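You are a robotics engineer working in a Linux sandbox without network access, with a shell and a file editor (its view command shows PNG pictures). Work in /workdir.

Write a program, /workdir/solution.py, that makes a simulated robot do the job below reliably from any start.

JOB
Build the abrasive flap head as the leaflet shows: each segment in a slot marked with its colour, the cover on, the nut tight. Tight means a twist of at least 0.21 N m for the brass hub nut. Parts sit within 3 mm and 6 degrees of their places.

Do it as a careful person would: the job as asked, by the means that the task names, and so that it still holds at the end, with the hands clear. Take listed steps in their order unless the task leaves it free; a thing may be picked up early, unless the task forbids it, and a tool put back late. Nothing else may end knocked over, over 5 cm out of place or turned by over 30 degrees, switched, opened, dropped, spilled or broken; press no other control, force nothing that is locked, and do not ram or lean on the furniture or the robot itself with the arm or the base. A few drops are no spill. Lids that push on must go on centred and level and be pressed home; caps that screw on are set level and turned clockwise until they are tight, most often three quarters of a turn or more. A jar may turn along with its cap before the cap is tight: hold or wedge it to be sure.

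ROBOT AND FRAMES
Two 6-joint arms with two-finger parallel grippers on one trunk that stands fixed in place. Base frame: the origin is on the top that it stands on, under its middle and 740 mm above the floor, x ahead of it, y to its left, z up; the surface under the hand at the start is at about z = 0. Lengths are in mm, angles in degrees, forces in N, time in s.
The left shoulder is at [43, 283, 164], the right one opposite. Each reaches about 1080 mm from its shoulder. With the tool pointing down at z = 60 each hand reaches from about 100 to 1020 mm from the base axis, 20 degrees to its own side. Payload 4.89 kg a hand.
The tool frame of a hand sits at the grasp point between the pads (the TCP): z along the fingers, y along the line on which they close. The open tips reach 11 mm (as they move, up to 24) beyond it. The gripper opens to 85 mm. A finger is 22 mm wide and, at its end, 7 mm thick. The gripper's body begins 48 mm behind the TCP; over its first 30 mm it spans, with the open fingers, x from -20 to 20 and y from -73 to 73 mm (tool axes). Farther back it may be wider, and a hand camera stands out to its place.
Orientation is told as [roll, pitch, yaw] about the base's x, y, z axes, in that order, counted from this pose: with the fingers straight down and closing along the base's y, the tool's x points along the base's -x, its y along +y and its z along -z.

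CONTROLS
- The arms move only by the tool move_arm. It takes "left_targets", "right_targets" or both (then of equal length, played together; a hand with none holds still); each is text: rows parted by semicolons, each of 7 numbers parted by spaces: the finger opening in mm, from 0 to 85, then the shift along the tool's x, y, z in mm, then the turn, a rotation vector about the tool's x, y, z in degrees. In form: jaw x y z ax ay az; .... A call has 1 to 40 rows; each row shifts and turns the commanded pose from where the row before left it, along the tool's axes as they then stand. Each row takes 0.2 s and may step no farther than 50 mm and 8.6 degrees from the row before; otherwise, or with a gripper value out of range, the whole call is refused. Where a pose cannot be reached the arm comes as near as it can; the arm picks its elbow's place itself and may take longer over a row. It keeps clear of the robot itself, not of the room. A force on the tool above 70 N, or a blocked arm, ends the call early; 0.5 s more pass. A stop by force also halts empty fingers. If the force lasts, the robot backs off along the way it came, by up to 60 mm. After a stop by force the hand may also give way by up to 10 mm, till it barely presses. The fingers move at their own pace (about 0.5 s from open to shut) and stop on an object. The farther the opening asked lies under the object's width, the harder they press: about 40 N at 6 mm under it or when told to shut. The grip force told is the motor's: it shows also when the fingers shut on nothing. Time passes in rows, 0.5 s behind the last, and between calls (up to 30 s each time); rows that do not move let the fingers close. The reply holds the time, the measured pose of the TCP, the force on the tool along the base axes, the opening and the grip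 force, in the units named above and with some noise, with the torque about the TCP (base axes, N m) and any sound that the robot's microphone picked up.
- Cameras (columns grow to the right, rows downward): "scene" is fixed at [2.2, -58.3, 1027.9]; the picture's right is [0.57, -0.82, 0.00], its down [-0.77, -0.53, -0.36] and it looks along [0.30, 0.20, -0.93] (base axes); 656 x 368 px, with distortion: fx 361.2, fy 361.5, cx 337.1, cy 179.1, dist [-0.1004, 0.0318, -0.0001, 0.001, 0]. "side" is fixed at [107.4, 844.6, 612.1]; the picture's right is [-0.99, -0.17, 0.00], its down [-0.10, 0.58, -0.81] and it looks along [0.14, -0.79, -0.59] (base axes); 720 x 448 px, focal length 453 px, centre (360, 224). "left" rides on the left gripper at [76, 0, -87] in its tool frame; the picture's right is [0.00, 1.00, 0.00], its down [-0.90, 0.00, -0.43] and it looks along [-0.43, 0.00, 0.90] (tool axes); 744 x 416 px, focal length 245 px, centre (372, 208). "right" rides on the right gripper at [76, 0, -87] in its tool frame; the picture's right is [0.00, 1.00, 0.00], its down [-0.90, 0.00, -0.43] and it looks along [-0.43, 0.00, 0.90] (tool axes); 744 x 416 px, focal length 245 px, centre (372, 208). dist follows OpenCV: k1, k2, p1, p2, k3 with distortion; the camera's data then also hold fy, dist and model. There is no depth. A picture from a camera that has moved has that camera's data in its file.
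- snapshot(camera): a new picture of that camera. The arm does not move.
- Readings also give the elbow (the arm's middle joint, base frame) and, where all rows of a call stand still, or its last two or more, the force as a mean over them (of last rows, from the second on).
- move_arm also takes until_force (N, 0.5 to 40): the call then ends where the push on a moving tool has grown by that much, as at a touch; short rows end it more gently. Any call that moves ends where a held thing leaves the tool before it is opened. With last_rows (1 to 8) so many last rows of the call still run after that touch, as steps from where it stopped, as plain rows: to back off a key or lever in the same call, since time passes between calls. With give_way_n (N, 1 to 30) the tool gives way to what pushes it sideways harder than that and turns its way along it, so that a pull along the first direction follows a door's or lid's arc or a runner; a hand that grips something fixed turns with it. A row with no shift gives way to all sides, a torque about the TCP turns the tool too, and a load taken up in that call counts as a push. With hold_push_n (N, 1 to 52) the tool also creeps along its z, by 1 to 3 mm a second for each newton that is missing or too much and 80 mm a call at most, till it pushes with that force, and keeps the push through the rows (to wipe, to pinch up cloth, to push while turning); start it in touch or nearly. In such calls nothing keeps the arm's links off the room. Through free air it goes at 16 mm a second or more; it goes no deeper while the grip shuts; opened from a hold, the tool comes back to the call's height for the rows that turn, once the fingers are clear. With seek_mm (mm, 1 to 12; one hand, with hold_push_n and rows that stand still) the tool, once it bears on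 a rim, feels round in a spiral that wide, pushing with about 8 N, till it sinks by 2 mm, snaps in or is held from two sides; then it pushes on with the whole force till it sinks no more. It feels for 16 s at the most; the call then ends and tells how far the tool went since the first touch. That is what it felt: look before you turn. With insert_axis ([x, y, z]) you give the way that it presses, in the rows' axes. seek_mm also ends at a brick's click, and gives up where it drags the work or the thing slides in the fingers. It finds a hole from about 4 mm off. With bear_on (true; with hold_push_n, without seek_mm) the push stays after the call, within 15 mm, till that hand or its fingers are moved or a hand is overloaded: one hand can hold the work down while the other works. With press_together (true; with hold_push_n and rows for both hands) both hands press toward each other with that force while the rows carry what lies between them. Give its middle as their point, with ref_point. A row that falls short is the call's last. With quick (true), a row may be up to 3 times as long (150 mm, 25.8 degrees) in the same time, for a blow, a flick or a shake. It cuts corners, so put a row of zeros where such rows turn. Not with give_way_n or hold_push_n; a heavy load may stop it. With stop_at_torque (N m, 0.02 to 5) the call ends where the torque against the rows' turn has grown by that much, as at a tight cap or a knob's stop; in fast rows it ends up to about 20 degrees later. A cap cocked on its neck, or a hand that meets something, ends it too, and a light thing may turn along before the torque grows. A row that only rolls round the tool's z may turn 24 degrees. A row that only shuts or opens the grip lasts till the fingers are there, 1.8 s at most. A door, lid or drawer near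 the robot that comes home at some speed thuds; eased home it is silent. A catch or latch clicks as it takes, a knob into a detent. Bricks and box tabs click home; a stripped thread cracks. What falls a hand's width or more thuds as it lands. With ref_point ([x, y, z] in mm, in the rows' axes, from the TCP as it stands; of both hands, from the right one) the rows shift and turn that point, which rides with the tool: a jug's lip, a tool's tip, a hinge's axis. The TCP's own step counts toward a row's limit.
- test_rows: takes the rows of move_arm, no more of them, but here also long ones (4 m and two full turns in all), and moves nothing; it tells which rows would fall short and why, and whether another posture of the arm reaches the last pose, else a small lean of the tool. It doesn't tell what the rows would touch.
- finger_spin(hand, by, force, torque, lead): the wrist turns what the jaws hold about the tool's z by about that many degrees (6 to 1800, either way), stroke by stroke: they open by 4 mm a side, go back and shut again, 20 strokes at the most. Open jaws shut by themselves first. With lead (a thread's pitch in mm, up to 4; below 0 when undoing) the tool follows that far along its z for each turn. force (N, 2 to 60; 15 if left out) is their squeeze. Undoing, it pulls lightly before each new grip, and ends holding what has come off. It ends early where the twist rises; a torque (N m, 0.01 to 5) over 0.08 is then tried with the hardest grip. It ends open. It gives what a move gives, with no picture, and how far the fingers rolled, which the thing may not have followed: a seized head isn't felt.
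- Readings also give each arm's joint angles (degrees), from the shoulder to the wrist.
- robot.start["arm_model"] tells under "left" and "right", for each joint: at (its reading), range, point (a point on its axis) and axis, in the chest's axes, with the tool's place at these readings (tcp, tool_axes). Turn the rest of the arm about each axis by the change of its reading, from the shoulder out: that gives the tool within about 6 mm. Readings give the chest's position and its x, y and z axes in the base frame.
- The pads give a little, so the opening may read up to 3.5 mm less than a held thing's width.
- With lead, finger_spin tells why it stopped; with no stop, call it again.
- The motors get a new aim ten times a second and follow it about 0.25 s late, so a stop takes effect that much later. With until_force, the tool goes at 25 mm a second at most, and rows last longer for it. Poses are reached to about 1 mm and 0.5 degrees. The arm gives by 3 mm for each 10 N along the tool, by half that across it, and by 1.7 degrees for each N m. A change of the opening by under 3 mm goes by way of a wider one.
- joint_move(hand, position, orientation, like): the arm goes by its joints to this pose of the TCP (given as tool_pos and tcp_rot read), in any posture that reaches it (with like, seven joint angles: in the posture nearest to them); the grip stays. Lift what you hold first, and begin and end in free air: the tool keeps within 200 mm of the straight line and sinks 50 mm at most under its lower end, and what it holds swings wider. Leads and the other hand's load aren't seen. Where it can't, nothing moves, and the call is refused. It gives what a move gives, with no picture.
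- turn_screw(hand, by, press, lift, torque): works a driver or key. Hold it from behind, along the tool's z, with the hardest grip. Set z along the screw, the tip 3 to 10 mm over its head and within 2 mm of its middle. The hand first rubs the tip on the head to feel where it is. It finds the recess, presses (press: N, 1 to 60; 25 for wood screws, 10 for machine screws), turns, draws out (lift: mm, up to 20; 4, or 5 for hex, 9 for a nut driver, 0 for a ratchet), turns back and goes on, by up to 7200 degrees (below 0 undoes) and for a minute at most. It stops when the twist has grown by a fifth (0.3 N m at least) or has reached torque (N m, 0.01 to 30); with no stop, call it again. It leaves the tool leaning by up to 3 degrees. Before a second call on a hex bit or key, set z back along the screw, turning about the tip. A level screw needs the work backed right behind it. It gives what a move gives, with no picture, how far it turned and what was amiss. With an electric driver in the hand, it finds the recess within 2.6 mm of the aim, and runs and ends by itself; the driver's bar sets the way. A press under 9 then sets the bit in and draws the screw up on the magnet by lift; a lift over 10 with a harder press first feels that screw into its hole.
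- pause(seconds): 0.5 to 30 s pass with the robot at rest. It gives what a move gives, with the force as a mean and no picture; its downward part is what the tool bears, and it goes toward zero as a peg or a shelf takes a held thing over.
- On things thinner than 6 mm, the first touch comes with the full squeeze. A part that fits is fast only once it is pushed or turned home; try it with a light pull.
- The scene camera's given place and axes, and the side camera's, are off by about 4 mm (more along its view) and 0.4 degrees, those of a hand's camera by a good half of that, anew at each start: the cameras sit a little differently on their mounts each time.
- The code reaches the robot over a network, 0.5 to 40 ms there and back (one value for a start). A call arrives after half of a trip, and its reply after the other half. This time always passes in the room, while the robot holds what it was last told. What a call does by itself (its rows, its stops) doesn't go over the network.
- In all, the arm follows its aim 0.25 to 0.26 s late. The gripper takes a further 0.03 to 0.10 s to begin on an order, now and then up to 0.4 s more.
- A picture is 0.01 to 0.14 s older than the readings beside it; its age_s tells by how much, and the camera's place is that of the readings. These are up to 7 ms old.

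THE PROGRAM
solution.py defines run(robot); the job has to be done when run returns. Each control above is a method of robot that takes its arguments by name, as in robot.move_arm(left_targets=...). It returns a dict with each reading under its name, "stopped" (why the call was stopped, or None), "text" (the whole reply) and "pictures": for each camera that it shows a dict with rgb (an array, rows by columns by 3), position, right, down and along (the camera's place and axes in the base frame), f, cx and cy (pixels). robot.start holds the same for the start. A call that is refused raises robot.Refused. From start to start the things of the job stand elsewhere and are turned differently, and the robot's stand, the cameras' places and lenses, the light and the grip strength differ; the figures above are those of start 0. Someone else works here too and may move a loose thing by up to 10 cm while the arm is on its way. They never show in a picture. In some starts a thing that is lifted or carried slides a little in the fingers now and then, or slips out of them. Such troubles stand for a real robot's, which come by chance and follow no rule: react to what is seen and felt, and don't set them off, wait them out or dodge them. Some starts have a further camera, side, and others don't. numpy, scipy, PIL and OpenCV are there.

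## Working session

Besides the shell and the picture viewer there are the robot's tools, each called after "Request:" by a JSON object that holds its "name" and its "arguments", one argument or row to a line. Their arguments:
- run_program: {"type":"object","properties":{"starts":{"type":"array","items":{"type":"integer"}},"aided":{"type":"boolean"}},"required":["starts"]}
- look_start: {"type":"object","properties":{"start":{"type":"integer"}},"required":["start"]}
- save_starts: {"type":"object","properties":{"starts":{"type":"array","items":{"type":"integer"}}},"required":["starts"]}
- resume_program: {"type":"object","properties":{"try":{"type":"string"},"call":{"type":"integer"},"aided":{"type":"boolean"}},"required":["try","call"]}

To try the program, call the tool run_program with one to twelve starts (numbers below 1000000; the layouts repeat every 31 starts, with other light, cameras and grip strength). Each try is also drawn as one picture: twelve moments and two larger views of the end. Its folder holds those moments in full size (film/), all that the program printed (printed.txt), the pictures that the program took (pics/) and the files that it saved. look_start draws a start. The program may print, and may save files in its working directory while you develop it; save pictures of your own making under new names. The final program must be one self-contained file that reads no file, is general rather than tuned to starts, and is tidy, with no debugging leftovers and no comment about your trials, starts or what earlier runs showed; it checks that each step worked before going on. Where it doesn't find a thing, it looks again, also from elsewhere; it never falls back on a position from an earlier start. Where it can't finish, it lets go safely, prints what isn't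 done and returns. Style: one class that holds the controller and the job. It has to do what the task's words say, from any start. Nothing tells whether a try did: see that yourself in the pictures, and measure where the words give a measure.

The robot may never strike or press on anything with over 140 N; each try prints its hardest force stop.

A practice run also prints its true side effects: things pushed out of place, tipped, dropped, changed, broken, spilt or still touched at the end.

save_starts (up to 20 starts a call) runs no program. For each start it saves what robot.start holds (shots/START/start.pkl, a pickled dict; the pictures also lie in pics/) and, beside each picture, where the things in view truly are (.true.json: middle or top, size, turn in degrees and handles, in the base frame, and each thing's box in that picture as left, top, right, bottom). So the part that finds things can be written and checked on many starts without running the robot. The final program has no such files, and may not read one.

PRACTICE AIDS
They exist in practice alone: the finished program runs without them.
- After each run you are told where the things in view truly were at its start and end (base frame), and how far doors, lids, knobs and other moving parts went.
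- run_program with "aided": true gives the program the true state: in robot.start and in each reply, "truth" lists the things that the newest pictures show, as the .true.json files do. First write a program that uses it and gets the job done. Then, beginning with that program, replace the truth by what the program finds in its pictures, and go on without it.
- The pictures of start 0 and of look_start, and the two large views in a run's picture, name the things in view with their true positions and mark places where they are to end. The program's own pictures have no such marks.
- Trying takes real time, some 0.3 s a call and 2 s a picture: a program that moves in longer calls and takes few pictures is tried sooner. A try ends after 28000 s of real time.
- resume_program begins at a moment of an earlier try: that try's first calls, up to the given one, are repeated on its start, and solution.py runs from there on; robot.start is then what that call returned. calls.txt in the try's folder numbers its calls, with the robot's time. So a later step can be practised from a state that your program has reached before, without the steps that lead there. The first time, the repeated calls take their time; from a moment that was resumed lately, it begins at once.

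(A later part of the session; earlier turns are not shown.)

Request:
{"name": "run_program", "arguments": {
  "starts": [93,97,100,111,113,115,119,105]
}}

```text
start 93: the program ran to its end; ended at 1012 s after 595 calls; force stops 0; side effects: none; picture: runs/040_start93/film.png
truly, at the start (base frame, mm): slotted hub middle [165.0, 49.0, 40.0], turned 140.0 degrees; coarse abrasive segment middle [298.0, 401.0, 20.0], turned 112.0 degrees; medium abrasive segment middle [296.0, 258.0, 20.0], turned -180.0 degrees; fine abrasive segment middle [179.0, 385.0, 6.0], turned -6.0 degrees; coarse abrasive segment middle [362.0, -49.0, 20.0], turned 160.0 degrees; medium abrasive segment middle [193.0, 440.0, 6.0], turned 128.0 degrees; fine abrasive segment middle [436.0, -177.0, 20.0], turned 105.0 degrees; coarse abrasive segment middle [331.0, 57.0, 20.0], turned 52.0 degrees; medium abrasive segment middle [134.0, -204.0, 20.0], turned 62.0 degrees; fine abrasive segment middle [317.0, -286.0, 20.0], turned 126.0 degrees; hub cover middle [142.0, -102.0, 8.0], turned -157.0 degrees; brass hub nut middle [338.0, 183.0, 9.0], turned 89.0 degrees; flap head leaflet middle [574.0, 83.0, 133.0], turned -94.0 degrees
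truly, at the end (base frame, mm): slotted hub middle [166.0, 48.0, 40.0], turned 119.0 degrees; coarse abrasive segment middle [204.0, 69.0, 30.0], turned 29.0 degrees; medium abrasive segment middle [123.0, 41.0, 30.0], turned -171.0 degrees; fine abrasive segment middle [152.0, 89.0, 30.0], turned 108.0 degrees; coarse abrasive segment middle [129.0, 71.0, 30.0], turned 149.0 degrees; medium abrasive segment middle [182.0, 89.0, 30.0], turned 68.0 degrees; fine abrasive segment middle [137.0, 14.0, 30.0], turned -131.0 degrees; coarse abrasive segment middle [165.0, 4.0, 30.0], turned -91.0 degrees; medium abrasive segment middle [194.0, 13.0, 30.0], turned -51.0 degrees; fine abrasive segment middle [209.0, 40.0, 30.0], turned -10.0 degrees; hub cover middle [166.0, 48.0, 58.0], turned 51.0 degrees; brass hub nut middle [166.0, 48.0, 75.0], turned -143.0 degrees

start 97: the program ran to its end; ended at 830 s after 514 calls; force stops 0; side effects: none; picture: runs/040_start97/film.png
truly, at the start (base frame, mm): slotted hub middle [129.0, -91.0, 40.0], turned -64.0 degrees; coarse abrasive segment middle [303.0, 68.0, 20.0], turned 22.0 degrees; medium abrasive segment middle [251.0, -161.0, 20.0], turned -134.0 degrees; fine abrasive segment middle [160.0, 73.0, 20.0], turned -25.0 degrees; coarse abrasive segment middle [394.0, -87.0, 20.0], turned -23.0 degrees; medium abrasive segment middle [367.0, 215.0, 20.0], turned 132.0 degrees; fine abrasive segment middle [316.0, -383.0, 20.0], turned 169.0 degrees; coarse abrasive segment middle [142.0, 188.0, 20.0], turned -71.0 degrees; medium abrasive segment middle [133.0, -206.0, 20.0], turned 23.0 degrees; fine abrasive segment middle [266.0, -240.0, 20.0], turned -77.0 degrees; hub cover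 middle [379.0, -241.0, 8.0], turned -154.0 degrees; brass hub nut middle [332.0, -2.0, 9.0], turned 40.0 degrees; flap head leaflet middle [601.0, -75.0, 133.0], turned -87.0 degrees; ribbed block middle [230.0, 160.0, 10.0], turned -90.0 degrees
truly, at the end (base frame, mm): slotted hub middle [138.0, -78.0, 40.0], turned -116.0 degrees; coarse abrasive segment middle [98.0, -57.0, 30.0], turned 152.0 degrees; medium abrasive segment middle [94.0, -88.0, 30.0], turned -168.0 degrees; fine abrasive segment middle [112.0, -113.0, 30.0], turned -128.0 degrees; coarse abrasive segment middle [175.0, -54.0, 30.0], turned 32.0 degrees; medium abrasive segment middle [150.0, -35.0, 30.0], turned 74.0 degrees; fine abrasive segment middle [120.0, -36.0, 30.0], turned 114.0 degrees; coarse abrasive segment middle [140.0, -121.0, 30.0], turned -88.0 degrees; medium abrasive segment middle [168.0, -110.0, 30.0], turned -48.0 degrees; fine abrasive segment middle [182.0, -82.0, 30.0], turned -6.0 degrees; hub cover middle [137.0, -77.0, 58.0], turned -179.0 degrees; brass hub nut middle [138.0, -78.0, 75.0], turned -38.0 degrees

start 100: the program ran to its end; ended at 870 s after 541 calls; force stops 0; side effects: none; picture: runs/040_start100/film.png
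truly, at the start (base frame, mm): slotted hub middle [218.0, -42.0, 40.0], turned -89.0 degrees; coarse abrasive segment middle [252.0, 101.0, 20.0], turned 0.0 degrees; medium abrasive segment middle [250.0, 290.0, 20.0], turned 133.0 degrees; fine abrasive segment middle [316.0, 153.0, 20.0], turned -157.0 degrees; coarse abrasive segment middle [168.0, -369.0, 32.0], turned 75.0 degrees; medium abrasive segment middle [165.0, 58.0, 20.0], turned 159.0 degrees; fine abrasive segment middle [322.0, 14.0, 20.0], turned 0.0 degrees; coarse abrasive segment middle [103.0, 174.0, 20.0], turned 119.0 degrees; medium abrasive segment middle [220.0, -189.0, 20.0], turned -69.0 degrees; fine abrasive segment middle [371.0, -108.0, 20.0], turned 72.0 degrees; hub cover middle [64.0, -131.0, 8.0], turned 65.0 degrees; brass hub nut middle [364.0, 280.0, 9.0], turned -73.0 degrees; flap head leaflet middle [532.0, -11.0, 133.0], turned -97.0 degrees
truly, at the end (base frame, mm): slotted hub middle [153.0, -40.0, 40.0], turned -88.0 degrees; coarse abrasive segment middle [176.0, -77.0, 30.0], turned -58.0 degrees; medium abrasive segment middle [144.0, 2.0, 30.0], turned 103.0 degrees; fine abrasive segment middle [118.0, -13.0, 30.0], turned 143.0 degrees; coarse abrasive segment middle [108.0, -42.0, 30.0], turned -178.0 degrees; medium abrasive segment middle [194.0, -54.0, 30.0], turned -17.0 degrees; fine abrasive segment middle [146.0, -83.0, 30.0], turned -98.0 degrees; coarse abrasive segment middle [174.0, 0.0, 30.0], turned 62.0 degrees; medium abrasive segment middle [120.0, -70.0, 30.0], turned -137.0 degrees; fine abrasive segment middle [194.0, -24.0, 30.0], turned 23.0 degrees; hub cover middle [152.0, -40.0, 58.0], turned -67.0 degrees; brass hub nut middle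 [153.0, -40.0, 75.0], turned -153.0 degrees

start 111: the program ran to its end; ended at 906 s after 567 calls; force stops 0; side effects: none; picture: runs/040_start111/film.png
truly, at the start (base frame, mm): slotted hub middle [100.0, 118.0, 40.0], turned 106.0 degrees; coarse abrasive segment middle [406.0, 323.0, 20.0], turned 51.0 degrees; medium abrasive segment middle [176.0, 316.0, 20.0], turned -76.0 degrees; fine abrasive segment middle [406.0, 254.0, 20.0], turned -15.0 degrees; coarse abrasive segment middle [312.0, -122.0, 20.0], turned -5.0 degrees; medium abrasive segment middle [332.0, 348.0, 20.0], turned 150.0 degrees; fine abrasive segment middle [169.0, -8.0, 20.0], turned 58.0 degrees; coarse abrasive segment middle [321.0, 437.0, 20.0], turned 173.0 degrees; medium abrasive segment middle [156.0, -182.0, 20.0], turned -64.0 degrees; fine abrasive segment middle [355.0, 56.0, 20.0], turned 123.0 degrees; hub cover middle [322.0, -221.0, 8.0], turned -107.0 degrees; brass hub nut middle [98.0, 225.0, 9.0], turned -15.0 degrees; flap head leaflet middle [560.0, 93.0, 133.0], turned -87.0 degrees; ribbed block middle [230.0, -120.0, 10.0], turned -90.0 degrees
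truly, at the end (base frame, mm): slotted hub middle [163.0, 100.0, 40.0], turned 102.0 degrees; coarse abrasive segment middle [149.0, 58.0, 30.0], turned -109.0 degrees; medium abrasive segment middle [120.0, 105.0, 30.0], turned 174.0 degrees; fine abrasive segment middle [163.0, 144.0, 30.0], turned 92.0 degrees; coarse abrasive segment middle [206.0, 108.0, 30.0], turned 12.0 degrees; medium abrasive segment middle [190.0, 134.0, 30.0], turned 52.0 degrees; fine abrasive segment middle [202.0, 80.0, 30.0], turned -27.0 degrees; coarse abrasive segment middle [134.0, 132.0, 30.0], turned 133.0 degrees; medium abrasive segment middle [180.0, 59.0, 30.0], turned -68.0 degrees; fine abrasive segment middle [126.0, 77.0, 30.0], turned -148.0 degrees; hub cover middle [163.0, 99.0, 58.0], turned 130.0 degrees; brass hub nut middle [163.0, 100.0, 75.0], turned -129.0 degrees

start 113: the program ran to its end; ended at 913 s after 548 calls; force stops 0; side effects: none; picture: runs/040_start113/film.png
truly, at the start (base frame, mm): slotted hub middle [135.0, -1.0, 40.0], turned 81.0 degrees; coarse abrasive segment middle [414.0, 222.0, 20.0], turned -123.0 degrees; medium abrasive segment middle [231.0, -90.0, 20.0], turned -175.0 degrees; fine abrasive segment middle [371.0, 319.0, 20.0], turned 154.0 degrees; coarse abrasive segment middle [390.0, 73.0, 20.0], turned 85.0 degrees; medium abrasive segment middle [250.0, 426.0, 20.0], turned 34.0 degrees; fine abrasive segment middle [239.0, -338.0, 20.0], turned -38.0 degrees; coarse abrasive segment middle [298.0, 313.0, 20.0], turned 14.0 degrees; medium abrasive segment middle [413.0, -110.0, 20.0], turned 124.0 degrees; fine abrasive segment middle [305.0, -265.0, 20.0], turned -52.0 degrees; hub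 cover middle [399.0, -208.0, 8.0], turned -175.0 degrees; brass hub nut middle [413.0, 154.0, 9.0], turned 65.0 degrees; flap head leaflet middle [579.0, -41.0, 133.0], turned -94.0 degrees
truly, at the end (base frame, mm): slotted hub middle [159.0, -54.0, 40.0], turned 19.0 degrees; coarse abrasive segment middle [174.0, -96.0, 30.0], turned -70.0 degrees; medium abrasive segment middle [198.0, -77.0, 30.0], turned -31.0 degrees; fine abrasive segment middle [132.0, -21.0, 30.0], turned 130.0 degrees; coarse abrasive segment middle [116.0, -47.0, 30.0], turned 170.0 degrees; medium abrasive segment middle [160.0, -11.0, 30.0], turned 89.0 degrees; fine abrasive segment middle [204.0, -48.0, 30.0], turned 8.0 degrees; coarse abrasive segment middle [188.0, -22.0, 30.0], turned 50.0 degrees; medium abrasive segment middle [121.0, -76.0, 30.0], turned -152.0 degrees; fine abrasive segment middle [145.0, -95.0, 30.0], turned -110.0 degrees; hub cover middle [160.0, -55.0, 58.0], turned -138.0 degrees; brass hub nut middle [159.0, -54.0, 75.0], turned 136.0 degrees

start 115: the program ran to its end; ended at 901 s after 540 calls; force stops 0; side effects: none; picture: runs/040_start115/film.png
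truly, at the start (base frame, mm): slotted hub middle [322.0, 14.0, 40.0], turned 84.0 degrees; coarse abrasive segment middle [111.0, 289.0, 20.0], turned 9.0 degrees; medium abrasive segment middle [195.0, 481.0, 6.0], turned 17.0 degrees; fine abrasive segment middle [103.0, 189.0, 20.0], turned -56.0 degrees; coarse abrasive segment middle [366.0, -138.0, 20.0], turned 165.0 degrees; medium abrasive segment middle [221.0, 3.0, 20.0], turned 119.0 degrees; fine abrasive segment middle [124.0, -55.0, 20.0], turned 92.0 degrees; coarse abrasive segment middle [319.0, 123.0, 20.0], turned 25.0 degrees; medium abrasive segment middle [301.0, -121.0, 20.0], turned -143.0 degrees; fine abrasive segment middle [217.0, -292.0, 20.0], turned 16.0 degrees; hub cover middle [-48.0, -113.0, 8.0], turned -94.0 degrees; brass hub nut middle [226.0, 152.0, 9.0], turned -93.0 degrees; flap head leaflet middle [537.0, -10.0, 133.0], turned -99.0 degrees; ribbed block middle [180.0, -170.0, 10.0], turned -90.0 degrees
truly, at the end (base frame, mm): slotted hub middle [322.0, 15.0, 40.0], turned 81.0 degrees; coarse abrasive segment middle [306.0, 55.0, 30.0], turned 111.0 degrees; medium abrasive segment middle [283.0, 36.0, 30.0], turned 150.0 degrees; fine abrasive segment middle [337.0, 56.0, 30.0], turned 70.0 degrees; coarse abrasive segment middle [364.0, 7.0, 30.0], turned -9.0 degrees; medium abrasive segment middle [322.0, -29.0, 30.0], turned -90.0 degrees; fine abrasive segment middle [278.0, 7.0, 30.0], turned -170.0 degrees; coarse abrasive segment middle [294.0, -19.0, 30.0], turned -129.0 degrees; medium abrasive segment middle [360.0, 38.0, 30.0], turned 30.0 degrees; fine abrasive segment middle [351.0, -18.0, 30.0], turned -49.0 degrees; hub cover middle [321.0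, 14.0, 58.0], turned 123.0 degrees; brass hub nut middle [322.0, 15.0, 75.0], turned -169.0 degrees

start 119: the program ran to its end; ended at 1154 s after 686 calls; force stops 0; side effects: none; picture: runs/040_start119/film.png
truly, at the start (base frame, mm): slotted hub middle [163.0, -89.0, 40.0], turned -24.0 degrees; coarse abrasive segment middle [220.0, 159.0, 11.0], turned 61.0 degrees; medium abrasive segment middle [276.0, -201.0, 20.0], turned -171.0 degrees; fine abrasive segment middle [426.0, 108.0, 20.0], turned 139.0 degrees; coarse abrasive segment middle [305.0, -343.0, 20.0], turned 73.0 degrees; medium abrasive segment middle [375.0, 210.0, 20.0], turned 8.0 degrees; fine abrasive segment middle [402.0, -160.0, 20.0], turned 155.0 degrees; coarse abrasive segment middle [363.0, -76.0, 20.0], turned 103.0 degrees; medium abrasive segment middle [138.0, -272.0, 20.0], turned -69.0 degrees; fine abrasive segment middle [387.0, -214.0, 20.0], turned -28.0 degrees; hub cover middle [406.0, 27.0, 8.0], turned 75.0 degrees; brass hub nut middle [129.0, 305.0, 9.0], turned -81.0 degrees; flap head leaflet middle [592.0, -104.0, 133.0], turned -99.0 degrees; ribbed block middle [284.0, 157.0, 10.0], turned -86.0 degrees; ribbed block middle [230.0, -320.0, 10.0], turned -90.0 degrees
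truly, at the end (base frame, mm): slotted hub middle [161.0, -86.0, 40.0], turned -41.0 degrees; coarse abrasive segment middle [133.0, -119.0, 30.0], turned -130.0 degrees; medium abrasive segment middle [160.0, -130.0, 30.0], turned -91.0 degrees; fine abrasive segment middle [177.0, -46.0, 30.0], turned 67.0 degrees; coarse abrasive segment middle [147.0, -45.0, 30.0], turned 110.0 degrees; medium abrasive segment middle [199.0, -65.0, 30.0], turned 30.0 degrees; fine abrasive segment middle [118.0, -94.0, 30.0], turned -171.0 degrees; coarse abrasive segment middle [204.0, -94.0, 30.0], turned -10.0 degrees; medium abrasive segment middle [124.0, -64.0, 30.0], turned 149.0 degrees; fine abrasive segment middle [189.0, -120.0, 30.0], turned -51.0 degrees; hub cover middle [161.0, -86.0, 58.0], turned 153.0 degrees; brass hub nut middle [161.0, -86.0, 75.0], turned 121.0 degrees

start 105: the program ran to its end; ended at 1111 s after 672 calls; force stops 0; side effects: none; picture: runs/040_start105/film.png
truly, at the start (base frame, mm): slotted hub middle [361.0, -45.0, 40.0], turned -4.0 degrees; coarse abrasive segment middle [278.0, 6.0, 20.0], turned 88.0 degrees; medium abrasive segment middle [343.0, -195.0, 20.0], turned -59.0 degrees; fine abrasive segment middle [421.0, 90.0, 20.0], turned 69.0 degrees; coarse abrasive segment middle [155.0, -144.0, 20.0], turned -3.0 degrees; medium abrasive segment middle [140.0, 233.0, 20.0], turned 138.0 degrees; fine abrasive segment middle [321.0, -267.0, 20.0], turned 34.0 degrees; coarse abrasive segment middle [224.0, -124.0, 20.0], turned -36.0 degrees; medium abrasive segment middle [181.0, -421.0, 11.0], turned -81.0 degrees; fine abrasive segment middle [388.0, -376.0, 20.0], turned 170.0 degrees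; hub cover middle [398.0, -280.0, 8.0], turned -16.0 degrees; brass hub nut middle [206.0, -57.0, 9.0], turned 146.0 degrees; flap head leaflet middle [581.0, -198.0, 133.0], turned -85.0 degrees; ribbed block middle [230.0, -320.0, 10.0], turned -90.0 degrees; ribbed block middle [126.0, 107.0, 10.0], turned -86.0 degrees
truly, at the end (base frame, mm): slotted hub middle [364.0, -47.0, 40.0], turned -9.0 degrees; coarse abrasive segment middle [357.0, -91.0, 30.0], turned -98.0 degrees; medium abrasive segment middle [321.0, -48.0, 30.0], turned -179.0 degrees; fine abrasive segment middle [406.0, -61.0, 30.0], turned -18.0 degrees; coarse abrasive segment middle [406.0, -31.0, 30.0], turned 21.0 degrees; medium abrasive segment middle [387.0, -84.0, 30.0], turned -59.0 degrees; fine abrasive segment middle [332.0, -76.0, 30.0], turned -139.0 degrees; coarse abrasive segment middle [330.0, -20.0, 30.0], turned 141.0 degrees; medium abrasive segment middle [386.0, -9.0, 30.0], turned 60.0 degrees; fine abrasive segment middle [357.0, -4.0, 30.0], turned 100.0 degrees; hub cover middle [364.0, -48.0, 58.0], turned -145.0 degrees; brass hub nut middle [364.0, -47.0, 75.0], turned -128.0 degrees
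```

```bash
cd /workdir; ls runs/040_start93; for d in runs/040_*; do echo "== $d"; grep -E " wring |built|Not done|Looking again|Stopped|!!|move hub" $d/printed.txt | tr -d ',' | cut -c1-200; done
```

```text
calls.txt
film
film.png
log.pkl
pics
printed.txt
solution.py
== runs/040_start100
213 move hub 20 0 0 left 0
852 wring {} 0.35 32.50 [15 16 12 19 26 28 32 30 42] 18.20
The flap head is built. The nut took a twist of 0.35 N m.
== runs/040_start105
Looking again: a part has slipped out of the fingers
1095 wring {} 0.36 23.00 [9 0 -3 4 11 22 20 21 26 32 35 28 31 23 30 23 22 19 22 16 12 7 9 -3 1 2 18 36 34 37] 16.10
The flap head is built. The nut took a twist of 0.36 N m.
== runs/040_start111
313 move hub 20 270 0 left 0
432 move hub 20 0 0 left 0
502 move hub 20 0 0 left 0
522 move hub 20 0 0 left 0
886 wring {} 0.34 32.50 [5 3 11 10 15 3 5 16 19 16 25 30 35 36] 17.70
The flap head is built. The nut took a twist of 0.34 N m.
== runs/040_start113
172 move hub 0 0 -60 left 90
299 move hub 20 0 0 left 30
524 move hub 20 0 0 left 0
   !! call 384 620.3 stopped in row 5 (right hand): the held thing left the tool; the commanded pose is now the measured one {}
Looking again: a part has slipped out of the fingers
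895 wring {} 0.34 21.80 [10 8 12 20 18 26 24 23 30 36 37] 16.00
The flap head is built. The nut took a twist of 0.34 N m.
== runs/040_start115
883 wring {} 0.34 23.40 [8 12 13 21 24 27 28 15 30 37 35] 18.80
The flap head is built. The nut took a twist of 0.34 N m.
== runs/040_start119
   !! call 86 138.5 None {'heard': 'thud'}
   !! call 87 139.7 stopped in row 1 (left hand): the held thing left the tool; the commanded pose is now the measured one {}
Looking again: a part has slipped out of the fingers
   !! call 182 311.9 stopped in row 7 (left hand): the held thing left the tool; the commanded pose is now the measured one {}
Looking again: a part has slipped out of the fingers
   !! call 512 832.3 stopped in row 8 (left hand): the held thing left the tool; the commanded pose is now the measured one {}
Looking again: a part has slipped out of the fingers
1136 wring {} 0.35 30.60 [10 16 20 22 16 17 28 22 39 43] 14.30
The flap head is built. The nut took a twist of 0.35 N m.
== runs/040_start93
   !! call 270 426.8 stopped in row 7 (right hand): the held thing left the tool; the commanded pose is now the measured one {}
Looking again: a part has slipped out of the fingers
   !! call 335 533.5 stopped in row 5 (left hand): the held thing left the tool; the commanded pose is now the measured one {}
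Looking again: a part has slipped out of the fingers
996 wring {} 0.33 35.30 [5 19 15 20 19 24 28 31 39] 15.80
The flap head is built. The nut took a twist of 0.33 N m.
== runs/040_start97
172 move hub 20 45 0 left 60
811 wring {} 0.33 21.40 [10 8 8 7 7 15 15 18 15 23 15 26 27 28 31 32 36] 14.80
The flap head is built. The nut took a twist of 0.33 N m.
```

```bash
cd /workdir && cat src/b_vision.py
```

```text
def prism(corners, low, high):
    """A convex body: its corners counter-clockwise, first below and then above."""
    return np.array([(x, y, z) for z in (low, high) for x, y in corners])


def box(half, x=0.0, z=0.0):
    return prism([(-1, 1), (-1, -1), (1, -1), (1, 1)], -1.0, 1.0) * half + (x, 0, z)


def ring(radius, height, count):
    angles = np.linspace(0, 2 * np.pi, count, endpoint=False)
    return np.column_stack([radius * np.cos(angles), radius * np.sin(angles), np.full(count, height)])


def cylinder(radius, low, high, x=0.0, count=36):
    return prism(ring(radius / np.cos(np.pi / count), 0, count)[:, :2] + (x, 0), low, high)


def slot_frame(slot):
    return turn(z=360 / SLOTS * slot)


def seat(slot):
    """Where a segment belongs, in the hub's frame."""
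    return slot_frame(slot) @ shift(SLOT_RADIUS - BEAD_X, 0, PLATE_TOP + HALF_FLAP[2])


def colour_of(slot):
    return COLOURS[slot % len(COLOURS)]


# Boxes to keep out of, each as a pose and half its sizes: the plate on the mast; the wall and the benches on both sides.
MAST_PLATE = shift(-26, 0, 94), (99, 28, 10)
SURROUNDINGS = [(shift(1185), (500, 3000, 3000))]
SURROUNDINGS += [(shift(x, side * y), (1000, 500, z)) for side in (-1, 1) for x, y, z in ((0, 1220, 110), (1380, 1270, 320))]

# The looks of the parts: convex bodies, each with the layer of a view in which it stands out.
FLAP = prism([(-15.9, 6), (-15.9, -6), (14.9, -6), (15.9, -2), (15.9, 2), (14.9, 6)], -19.5, 19.5)
FLAP_TOP = prism(FLAP[:6, :2], 19.5, 19.5)
HOLDER = [box((2, 5, 19.5), x=-17.9), box((4, 1.5, 19.5), x=-24), cylinder(3.2, -19.5, 19.5, BEAD_X, 16)]
LOOKS = {colour: [(colour, FLAP)] for colour in COLOURS}
HOLE = cylinder(4.4, 0, 0, count=12)
HOLES = {kind: [("dark", HOLE + height * UP), ("dark", HOLE[::-1])] for kind, height in HEIGHTS.items()}
LOOKS["cover"] = [("light", cylinder(28.8, 4, 4)), ("light", cylinder(28.8, 0, 0)[::-1])] + HOLES["cover"]
LOOKS["nut"] = [("nut", cylinder(15.4, NUT_HEIGHT, NUT_HEIGHT)), ("nut", cylinder(15.4, 6, 6)[::-1])] + HOLES["nut"]
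TUMBLED_LOOKS = {"cover": [("ratio", cylinder(28.8, 0, 4))] + HOLES["cover"],
                 "nut": [("brass", cylinder(15.7, 6.5, NUT_HEIGHT))] + HOLES["nut"]}
NECKS = {"cover": cylinder(12.5, 4, COVER_HEIGHT), "nut": cylinder(8.5, 0, 6.5)}
RESTING_TILTS = {"cover": (144,), "nut": (41, 90)}  # at which they stay on the open table, other than level
HUES = {"red": (-15, 13, 0.42), "green": (100, 140, 0.3), "blue": (208, 235, 0.40),  # from, to, least saturation
        "wood": (16, 36, 0.24), "nut": (34, 62, 0.45)}
CONTRAST = {"red": 8, "green": 8, "blue": 8, "light": 20, "ratio": 10, "nut": 14}  # what counts as a clear step in a layer
ON_TABLE = np.array([10, 10, 0.01, 0.01, 0.01, 10])  # how far a fit may shift and turn a thing, along its own axes
FREE = np.full(6, 10.0)
WIDE = (6, 6, 4, 4, 3, 2, 1.5)  # how far, in pixels, the rounds of a fit from a rough guess seek their edges

# Gripping the round parts: the height of the grip, their width there, and how low the fingertips may go.
ROUND_GRIPS = {"cover": (13.0, 25.0, 6.0), "nut": (9.0, NUT_WIDTH, 2.0)}
OVERTURNED_GRIPS = {"cover": (2.0, 58.0, 1.5), "nut": (12.0, NUT_WIDTH, 1.5)}
# Putting on: how far above its place a part meets the rim of its fit, and below which height it has gone in.
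ENTRIES = {colour: (HUB_TOP - PLATE_TOP, 28.0) for colour in COLOURS}
ENTRIES.update(cover=(STUD_TOP - HUB_TOP, 20.0), nut=(STUD_TOP - NUT_SEAT, 10.0))
NUT_GRIP_HEIGHT = 26.0  # of the TCP above the nut's underside
SNUG_TWIST = 0.13  # N m: the nut is felt to bear on the cover
SURE_TWIST = 0.26  # N m: the 0.21 of the job, and a margin for the sensor's noise
FIRM_TWIST = 0.33  # N m: the nut is turned no farther
MOST_GOES = 25  # at one step
NO_LOAD = np.zeros((0, 4))
LOAD_SPHERES = {colour: np.array(list(product((-27, -9, 9), [0], (-12, 0, 12), [9.0]))) for colour in COLOURS}
LOAD_SPHERES.update(cover=np.insert(ring(24, 4, 12), 3, 6, axis=1), nut=np.insert(ring(8, 9, 6), 3, 10, axis=1))


def gap(kind, pose, solids):
    """How far a part in this pose is from the nearest of the solids."""
    spheres = LOAD_SPHERES[kind]
    return min((function(place(pose, spheres[:, :3]), *shape) - spheres[:, 3]).min() for function, *shape in solids)


def resting(kind, pose):
    """The pose of the cover or the nut, shifted to the height at which it touches the table."""
    return raised(pose, -place(pose, np.vstack([TUMBLED_LOOKS[kind][0][1], NECKS[kind]]))[:, 2].min())


def project(view, points):
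    local = (np.asarray(points, float) - view.camera[:3, 3]) @ view.camera[:3, :3]
    return local[..., :2] / np.maximum(local[..., 2:], 5) * view.focal + view.centre


def back_project(view, pixels, height):
    """Where the rays through the pixels meet a level plane."""
    rays = np.insert((pixels - view.centre) / view.focal, 2, 1, axis=-1) @ view.camera[:3, :3].T
    return view.camera[:3, 3] + rays * (height - view.camera[2, 3]) / np.minimum(rays[..., 2:], -1e-3)


def sample(image, pixels, outside=0.0, method=cv2.INTER_LINEAR):
    if not pixels.size:
        return np.zeros(pixels.shape[:-1])
    grid = np.float32(pixels).reshape(-1, pixels.shape[-2], 2)
    return cv2.remap(image, grid, None, method, borderValue=outside).reshape(pixels.shape[:-1])


def paint(view, bodies, canvas=None, value=1):
    """Draws the silhouettes of convex bodies."""
    canvas = np.zeros(view.size, np.uint8) if canvas is None else canvas
    for body in bodies:
        depths = (body - view.camera[:3, 3]) @ view.camera[:3, 2] - 20
        ahead = depths > 0
        if ahead.any():
            share = depths[ahead, None] / (depths[ahead, None] - depths[~ahead])
            cut = body[ahead, None] + share[..., None] * (body[~ahead] - body[ahead, None])
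            pixels = project(view, np.vstack([body[ahead], cut.reshape(-1, 3)]))
            cv2.fillConvexPoly(canvas, cv2.convexHull(np.int32(pixels * 16)), value, shift=4)
    return canvas


def unhidden(view, pixels):
    return sample(view.hidden, pixels, 1.0, cv2.INTER_NEAREST) == 0


def masked(view, hidden):
    """The view with another mask of what it does not show."""
    return Record(**{**vars(view), "hidden": hidden})


def develop(view, rgb):
    """Adds a white-balanced picture to a view, as layers for finding edges and as masks of the colours."""
    red, green, blue = cv2.split(rgb)
    light, yellow = (red + green + blue) / 3, np.maximum(np.minimum(red, green) - blue, 0)
    view.layers = {"red": red - light, "green": green - light, "blue": blue - light, "light": light / 3, "dark": -light / 3,
                   "wood": yellow, "nut": (yellow + np.maximum(light - 110, 0)) / 2,
                   "brass": np.minimum(20 * yellow / (light + 6), 12), "ratio": 40 * np.log(light + 10)}
    hue, saturation, value = cv2.split(cv2.cvtColor(cv2.GaussianBlur(rgb, (0, 0), 0.7), cv2.COLOR_RGB2HSV))
    view.masks = {kind: np.uint8(((hue - low) % 360 < high - low) & (saturation > least) & (saturation * value > 7))
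                  for kind, (low, high, least) in HUES.items()}


def outline(view, bodies, first_side=True):
    """Points round the faces of prisms that a view shows, with their outward normals in the picture and their weights.

    A flat prism shows from above only. The first side can be left out: on the flaps it is covered by their black holder.
    """
    edges = []
    for body in bodies:
        low, high = np.split(body, 2)
        next_low, next_high = np.roll(low, -1, axis=0), np.roll(high, -1, axis=0)
        up, eye = np.cross(low[1] - low[0], low[2] - low[1]), view.camera[:3, 3]
        thick = up @ (high[0] - low[0]) > 0
        top, bottom = up @ (eye - high[0]) > 0, (up @ (eye - low[0]) < 0) & thick
        sides = (dot(np.cross(next_low - low, up), eye - low) > 0) & (top | thick)
        sides[0] &= first_side
        for a, b, left, right in ((high, next_high, top, sides), (low, next_low, sides, bottom), (high, low, sides, np.roll(sides, 1))):
            edges += [np.stack([a, b], 1)[left & ~right], np.stack([b, a], 1)[right & ~left]]
    edges = np.concatenate(edges)
    runs = np.diff(project(view, edges), axis=1)[:, 0]
    lengths = np.hypot(*runs.T)
    counts = np.clip(lengths // 4, 1, 24).astype(int)
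    edge = np.repeat(np.arange(len(edges)), counts)
    along = ((np.arange(len(edge)) - (counts.cumsum() - counts)[edge] + 0.75) / (counts[edge] + 0.5))[:, None]
    return (1 - along) * edges[edge, 0] + along * edges[edge, 1], unit(runs[edge, ::-1] * (-1, 1)), np.minimum(lengths[edge] / 4, 1)


def find_edges(layer, pixels, normals, reach):
    """How far along each normal the layer falls most steeply, and how steeply (0 where it has no edge)."""
    steps = np.arange(-reach - 2, reach + 2.1, 0.5)
    profiles = sample(layer, pixels[:, None] + steps[:, None] * normals[:, None], method=cv2.INTER_CUBIC)
    slopes = -2 * gaussian_filter1d(profiles, 1.5, order=1, mode="nearest")
    peak = slopes[:, 4:-4].argmax(1) + 4
    before, top, after = (slopes[np.arange(len(peak)), peak + k] for k in (-1, 0, 1))
    offsets = steps[peak] + np.clip((after - before) / np.maximum(4 * (2 * top - before - after), 1e-6), -0.5, 0.5)
    return offsets, np.where((top >= before) & (top >= after), np.maximum(top, 0), 0)


def levers(frame, points, gradients):
    """How quantities with these gradients at the points change as the points shift and turn with a frame."""
    return np.hstack([gradients @ frame[:3, :3], np.radians(np.cross(points - frame[:3, 3], gradients)) @ frame[:3, :3]])


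def fit(views, pose, looks, freedom, reaches=(4, 3, 2, 1.5, 1.5), camera_freedom=(1e-3,) * 6):
    """Moves a model till its outlines lie on the edges in the views. Gives the pose and the share of outline that fits.

    With camera_freedom, the cameras of the views move too, all alike on their mount.
    """
    layers = sorted({layer for layer, _ in looks})
    groups = list(product(views, layers))  # each has an unknown of its own: how much the blur widens its shapes
    stiffness = (0.5 / np.concatenate([freedom, camera_freedom, np.full(len(groups), 0.2)])) ** 2
    moved, share = np.zeros(len(stiffness)), 0.0
    for reach in reaches:
        table = []
        for group, (view, layer) in enumerate(groups):
            points, normals, weights = outline(view, [place(pose, body) for name, body in looks if name == layer], layer not in COLOURS)
            pixels = project(view, points)
            offsets, slopes = find_edges(view.layers[layer], pixels, normals, reach)
            depths = np.maximum((points - view.camera[:3, 3]) @ view.camera[:3, 2], 5)
            gradients = np.column_stack([normals * view.focal, -dot(normals, pixels - view.centre)])
            gradients = gradients @ view.camera[:3, :3].T / depths[:, None]
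            rows = np.hstack([levers(pose, points, gradients), -levers(view.camera, points, gradients),
                              np.eye(len(groups))[[group] * len(points)]])
            table.append((rows, offsets, weights * unhidden(view, pixels), slopes ** 4 / (slopes ** 4 + 1.5)))
        rows, offsets, weights, trust = (np.concatenate(column) for column in zip(*table))
        step = np.zeros(len(moved))
        for scale in reach * np.array([1, 0.5, 0.3, 0.25]):
            weighted = rows.T * (weights * trust / (1 + ((offsets - rows @ step) / scale) ** 2))
            step = np.linalg.solve(weighted @ rows + np.diag(stiffness), weighted @ offsets - stiffness * moved)
        moved[:12] += step[:12]
        pose = pose @ shift(*step[:3]) @ turn(*step[3:6])
        for view in views:
            view.camera = view.camera @ shift(*step[6:9]) @ turn(*step[9:12])
        share = (weights * trust)[np.abs(offsets - rows @ step) < 0.8].sum() / (weights.sum() + 1)
    return pose, float(share)


def overhead(view, image, corner, shape, cell, height, outside=np.nan):
    """An image of a view laid on a level grid, with rows along x and columns along y."""
    points = np.dstack([*(np.indices(shape) * cell + np.reshape(corner, (2, 1, 1))), np.full(shape, height)])
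    pixels = project(view, points)
    return np.where(unhidden(view, pixels), sample(image, pixels), outside)


def search(views, pattern, headings, cell):
    """Slides a pattern over the table. Gives the pose where it matches best, and how well (1 at the most).

    The pattern lists (layer, point, other point) where the layer is to be higher at the point than at the other.
    """
    rim = int(max(np.hypot(*point[:2]) for _, *pair in pattern for point in pair) / cell) + 2
    size = np.int32((TABLE[1] - TABLE[0]) / cell)
    planes = {(layer, round(point[2])) for layer, *pair in pattern for point in pair}
    maps = {(layer, z): np.float32([overhead(view, view.layers[layer], TABLE[0] - rim * cell, size + 2 * rim, cell, z)
                                    for view in views]) for layer, z in planes}
    best = (None, -1.0)
    for angle in headings:
        rotation = turn(z=angle)

        def window(layer, point):
            row, column = np.int32(np.round(place(rotation, point)[:2] / cell)) + rim
            return maps[layer, round(point[2])][:, row:row + size[0], column:column + size[1]]

        total, count = np.zeros(size, np.float32), np.zeros(size, np.float32)
        for layer, high, low in pattern:
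            contrast = np.clip((window(layer, high) - window(layer, low)) / CONTRAST[layer], -1, 1)
            total += np.nansum(contrast, axis=0)
            count += np.isfinite(contrast).sum(0)
        scores = total / np.maximum(count, 0.8 * len(pattern))
        if scores.max() > best[1]:
            spot = TABLE[0] + cell * np.array(np.unravel_index(cv2.blur(scores, (3, 3)).argmax(), scores.shape))
            best = shift(*spot) @ rotation, float(scores.max())
    return best


def patches(view, kind, clutter):
    """Roughly where on the table the view shows patches of a kind's colour that have the size of a part."""
    mask = cv2.morphologyEx(view.masks[kind] & ~view.hidden & ~clutter, cv2.MORPH_CLOSE, np.ones((3, 3), np.uint8))
    stats, middles = cv2.connectedComponentsWithStats(mask)[2:]
    spots = back_project(view, middles[1:], 18)
    areas = stats[1:, cv2.CC_STAT_AREA] * ((spots - view.camera[:3, 3]) @ view.camera[:3, 2] / view.focal) ** 2
    on_table = (spots[:, :2] == np.clip(spots[:, :2], *TABLE)).all(1)
    return [spots[i] for i in np.argsort(-areas) if on_table[i] and 150 < areas[i] < 6000]


def round_spots(view, kind, least):
    """Where, if anywhere, the view shows the disc of the cover or the nut as it lies on the table."""
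    layer, radius, height = {"cover": ("ratio", 29, 4), "nut": ("nut", 15.5, NUT_HEIGHT)}[kind]
    pattern = [(layer, *pair) for pair in zip(ring(radius - 5, height, 16), ring(radius + 6, height, 16))]
    pose, score = search([view], pattern, [0], 3)
    return [pose[:3, 3]] if score > least else []


def is_same(part, kind, spot):
    """Whether a thing of this kind that is seen at this spot is the known part."""
    return part.kind == kind and np.hypot(*(part.pose[:2, 3] - spot[:2])) < (22 if part.measured else 34)


def overlap(views, colour, pose):
    """How well the coloured silhouette of a segment agrees with what the views show in and round it, from 0 to 1."""
    shares = []
    for view in views:
        middle = np.int32(np.clip(project(view, pose[:3, 3]), 0, view.size[::-1]))
        half = int(40 * view.focal / distance(view.camera, pose)) + 1
        window = tuple(slice(max(0, at - half), at + half) for at in middle[::-1])
        model = paint(view, [place(pose, FLAP)])
        near = cv2.dilate(model[window], np.ones((half // 2 | 1,) * 2, np.uint8)) & ~view.hidden[window]
        if relative(pose, view.camera)[0, 3] < -HALF_FLAP[0]:
            paint(view, [place(pose, body) for body in HOLDER], model, 0)
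        model, mask = model[window] & near, view.masks[colour][window] & near
        shares.append((model & mask).sum() / max((model | mask).sum(), 1))
    return float(np.mean(shares))


def edge_strength(view, points, normals, reach=1.0):
    """How clear an edge in brightness lies at each point, from 0 to 1."""
    pixels = project(view, points)
    slopes = np.maximum(*(find_edges(view.layers["ratio"], pixels, side * normals, reach)[1] for side in (-1, 1)))
    return slopes / (slopes + 2) * unhidden(view, pixels)


def holder_evidence(views, colour, pose):
    """How clearly the views show the black holder of a segment in this pose."""
    total = 100 * overlap(views, colour, pose)
    for view in views:
        points, normals, weights = outline(view, [place(pose, body) for body in HOLDER])
        pixels, square = project(view, points), np.ones((5, 5), np.uint8)
        flaps = cv2.dilate(paint(view, [place(pose, FLAP)], view.masks[colour].copy()), square)
        inner = cv2.erode(paint(view, [place(pose, body) for body in HOLDER]), square)
        tinted = np.maximum.reduce(list(view.masks.values()))
        evidence = np.where(sample(inner, pixels), (sample(view.layers["light"], pixels) < 8) / 2 - sample(tinted, pixels),
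                            edge_strength(view, points, normals) - 0.25)
        total += (weights * (sample(flaps, pixels) == 0) * unhidden(view, pixels)) @ evidence
    return total


def refit_segment(views, colour, pose, propped):
    """Fits a segment anew: flat on the table, unless something may prop it up and the views speak for that."""
    pose, share = fit(views, pose, LOOKS[colour], FREE)
    axis = np.abs(pose[2, :3]).argmax()
    up = pose[:3, axis] * np.sign(pose[2, axis])
    if propped and (tilt(up) > 8 or abs(pose[2, 3] - HALF_FLAP[axis]) > 5):
        return pose
    flat = shift(*pose[:2, 3], HALF_FLAP[axis]) @ turn(*unit(np.cross(up, UP)) * tilt(up)) @ shift(*-pose[:3, 3]) @ pose
    flat, flat_share = fit(views, flat, LOOKS[colour], sliding(flat), (3, 2, 1.5, 1.5) if propped else WIDE)
    return flat if flat_share > share - (0.15 if propped else 0.35) or propped and tilt(up) < 3.5 else pose


def sliding(pose):
    """The freedom of a thing that stays level."""
    vertical = np.abs(pose[2, :3]) == np.abs(pose[2, :3]).max()
    return np.where([*~vertical, *vertical], 10, 0.001)


def chamfer_evidence(view, pose):
    """Positive where a view of a lying segment shows the bead's chamfer at the end that the pose has it."""
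    arc = ring(3.2, 0, 72)
    arc = arc[unit(arc) @ unit(relative(pose, view.camera)[:3, 3] - (BEAD_X, 0, 0)) > 0.35] + (BEAD_X, 0, 0)
    steps = []
    for end in (-1, 1):
        inner, outer = (sample(view.layers["ratio"], project(view, place(pose, arc + end * z * UP))) for z in (17.3, 18.6))
        steps.append(np.abs(gaussian_filter1d(outer - inner, 1.5)).mean())
    return float(np.log(steps[0] / steps[1]))


def find_segment(views, colour, spots, solids):
    """The pose of the segment that the views show toward these spots, one for each, and how well it fits (1 at best)."""
    across = [np.eye(3) - np.outer(*[unit(spot - view.camera[:3, 3])] * 2) for view, spot in zip(views, spots)]
    crossing = np.linalg.solve(sum(across) + 1e-6 * np.eye(3), sum(map(np.dot, across, spots)))
    starts = [(shift(), 19.5), (shift(), 30), (turn(x=90), 8), (turn(x=45), 18), (turn(x=-45), 18), (turn(y=90), 16)]
    if crossing[2] > 30:
        starts += [(attitude, crossing[2]) for attitude, _ in starts[1:]]
    trials = []
    for attitude, height in starts:
        middle = np.linalg.solve(sum(across) + np.outer(UP, UP), sum(map(np.dot, across, spots)) + UP * height)
        pose = max((shift(*middle) @ turn(z=angle) @ attitude for angle in range(0, 360, 12)),
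                   key=lambda option: overlap(views, colour, option))
        for option in (pose, pose @ turn(z=180)):
            option, share = fit(views, option, LOOKS[colour], 2 * FREE, WIDE)
            trials.append(((share + 2 * overlap(views, colour, option)) / 3, option))
    quality, pose = max(trials, key=lambda trial: trial[0])
    pose = pose if pose[2, 2] > 0 else pose @ turn(x=180)
    options = [refit_segment(views, colour, option, gap(colour, option, solids) < 8) for option in (pose, pose @ turn(z=180))]
    return max(options, key=lambda option: holder_evidence(views, colour, option)), quality


def contrast(view, layer, bodies, offsets):
    """How much of the bodies' outline stands out in a layer, for each offset of the bodies."""
    middle = offsets.mean(0)
    points, normals, weights = outline(view, [body + middle for body in bodies])
    pixels = project(view, points + offsets[:, None] - middle)
    inside, outside = (sample(view.layers[layer], pixels + side * normals) for side in (-2.5, 2.5))
    return np.tanh((inside - outside) / 6) * unhidden(view, pixels) @ weights / weights.sum()


def find_tumbled(views, kind, spot, tilts, propped):
    """The pose of a cover or nut near a spot, and the share of its outline that fits.

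    It rests on the table with one of the tilts, or, if it is propped, it may lie higher and anyhow.
    """
    layer, body = TUMBLED_LOOKS[kind][0]
    offsets = np.array(list(product(range(-27, 28, 3), range(-27, 28, 3), range(0, 66, 5) if propped else [0])))

    def standing_out(pose, shifts):
        return sum(contrast(view, layer, [place(pose, body), place(pose, NECKS[kind])], shifts) for view in views)

    def fitted(frame, attitude):
        looks = [(name, place(attitude, shape)) for name, shape in TUMBLED_LOOKS[kind]]
        frame, share = fit(views, frame, looks, FREE if propped else ON_TABLE, WIDE[2:])
        return Record(pose=frame @ attitude, share=share, score=share + standing_out(frame @ attitude, np.zeros((1, 3)))[0])

    guesses = []
    for lean in tilts:
        attitude = resting(kind, turn(y=lean) @ shift(z=-9))
        for azimuth in range(0, 360, 30 if lean % 180 else 360):
            frame = shift(*spot[:2]) @ turn(z=azimuth)
            scores = standing_out(frame @ attitude, offsets)
            guesses.append((scores.max() + (lean % 180 == 0), shift(*offsets[scores.argmax()]) @ frame, attitude))
    guesses.sort(key=lambda guess: -guess[0])
    best = max((fitted(*guess[1:]) for guess in guesses[:12]), key=lambda trial: trial.score)
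    if propped:
        reverse = fitted(best.pose, shift(z=2 * OVERTURNED_GRIPS[kind][0]) @ turn(y=180))
        best = max(best, reverse, key=lambda trial: trial.share)
    return best.pose, best.share


def find_round_part(views, kind, spot, solids):
    """The pose of the cover or nut near a spot, and how well it fits, on the scale of find_segment."""
    levels = [shift(*spot[:2]), shift(*spot[:2], HEIGHTS[kind]) @ turn(y=180)]
    pose, share = max((fit(views, level, LOOKS[kind], ON_TABLE, WIDE) for level in levels), key=lambda trial: trial[1])
    if share > 0.62:
        return pose, share + 0.2
    pose, share = find_tumbled(views, kind, spot, RESTING_TILTS[kind], False)
    if gap(kind, pose, solids) < 8:
        propped, propped_share = find_tumbled(views, kind, spot, (0, 20, 40, 65, 90, 115, 140, 160, 180), True)
        if propped_share > share + 0.1 and propped[2, 3] > resting(kind, propped)[2, 3] - 3:
            pose, share = propped, propped_share
    return pose, share + (0.38 if kind == "nut" else 0.2)
```

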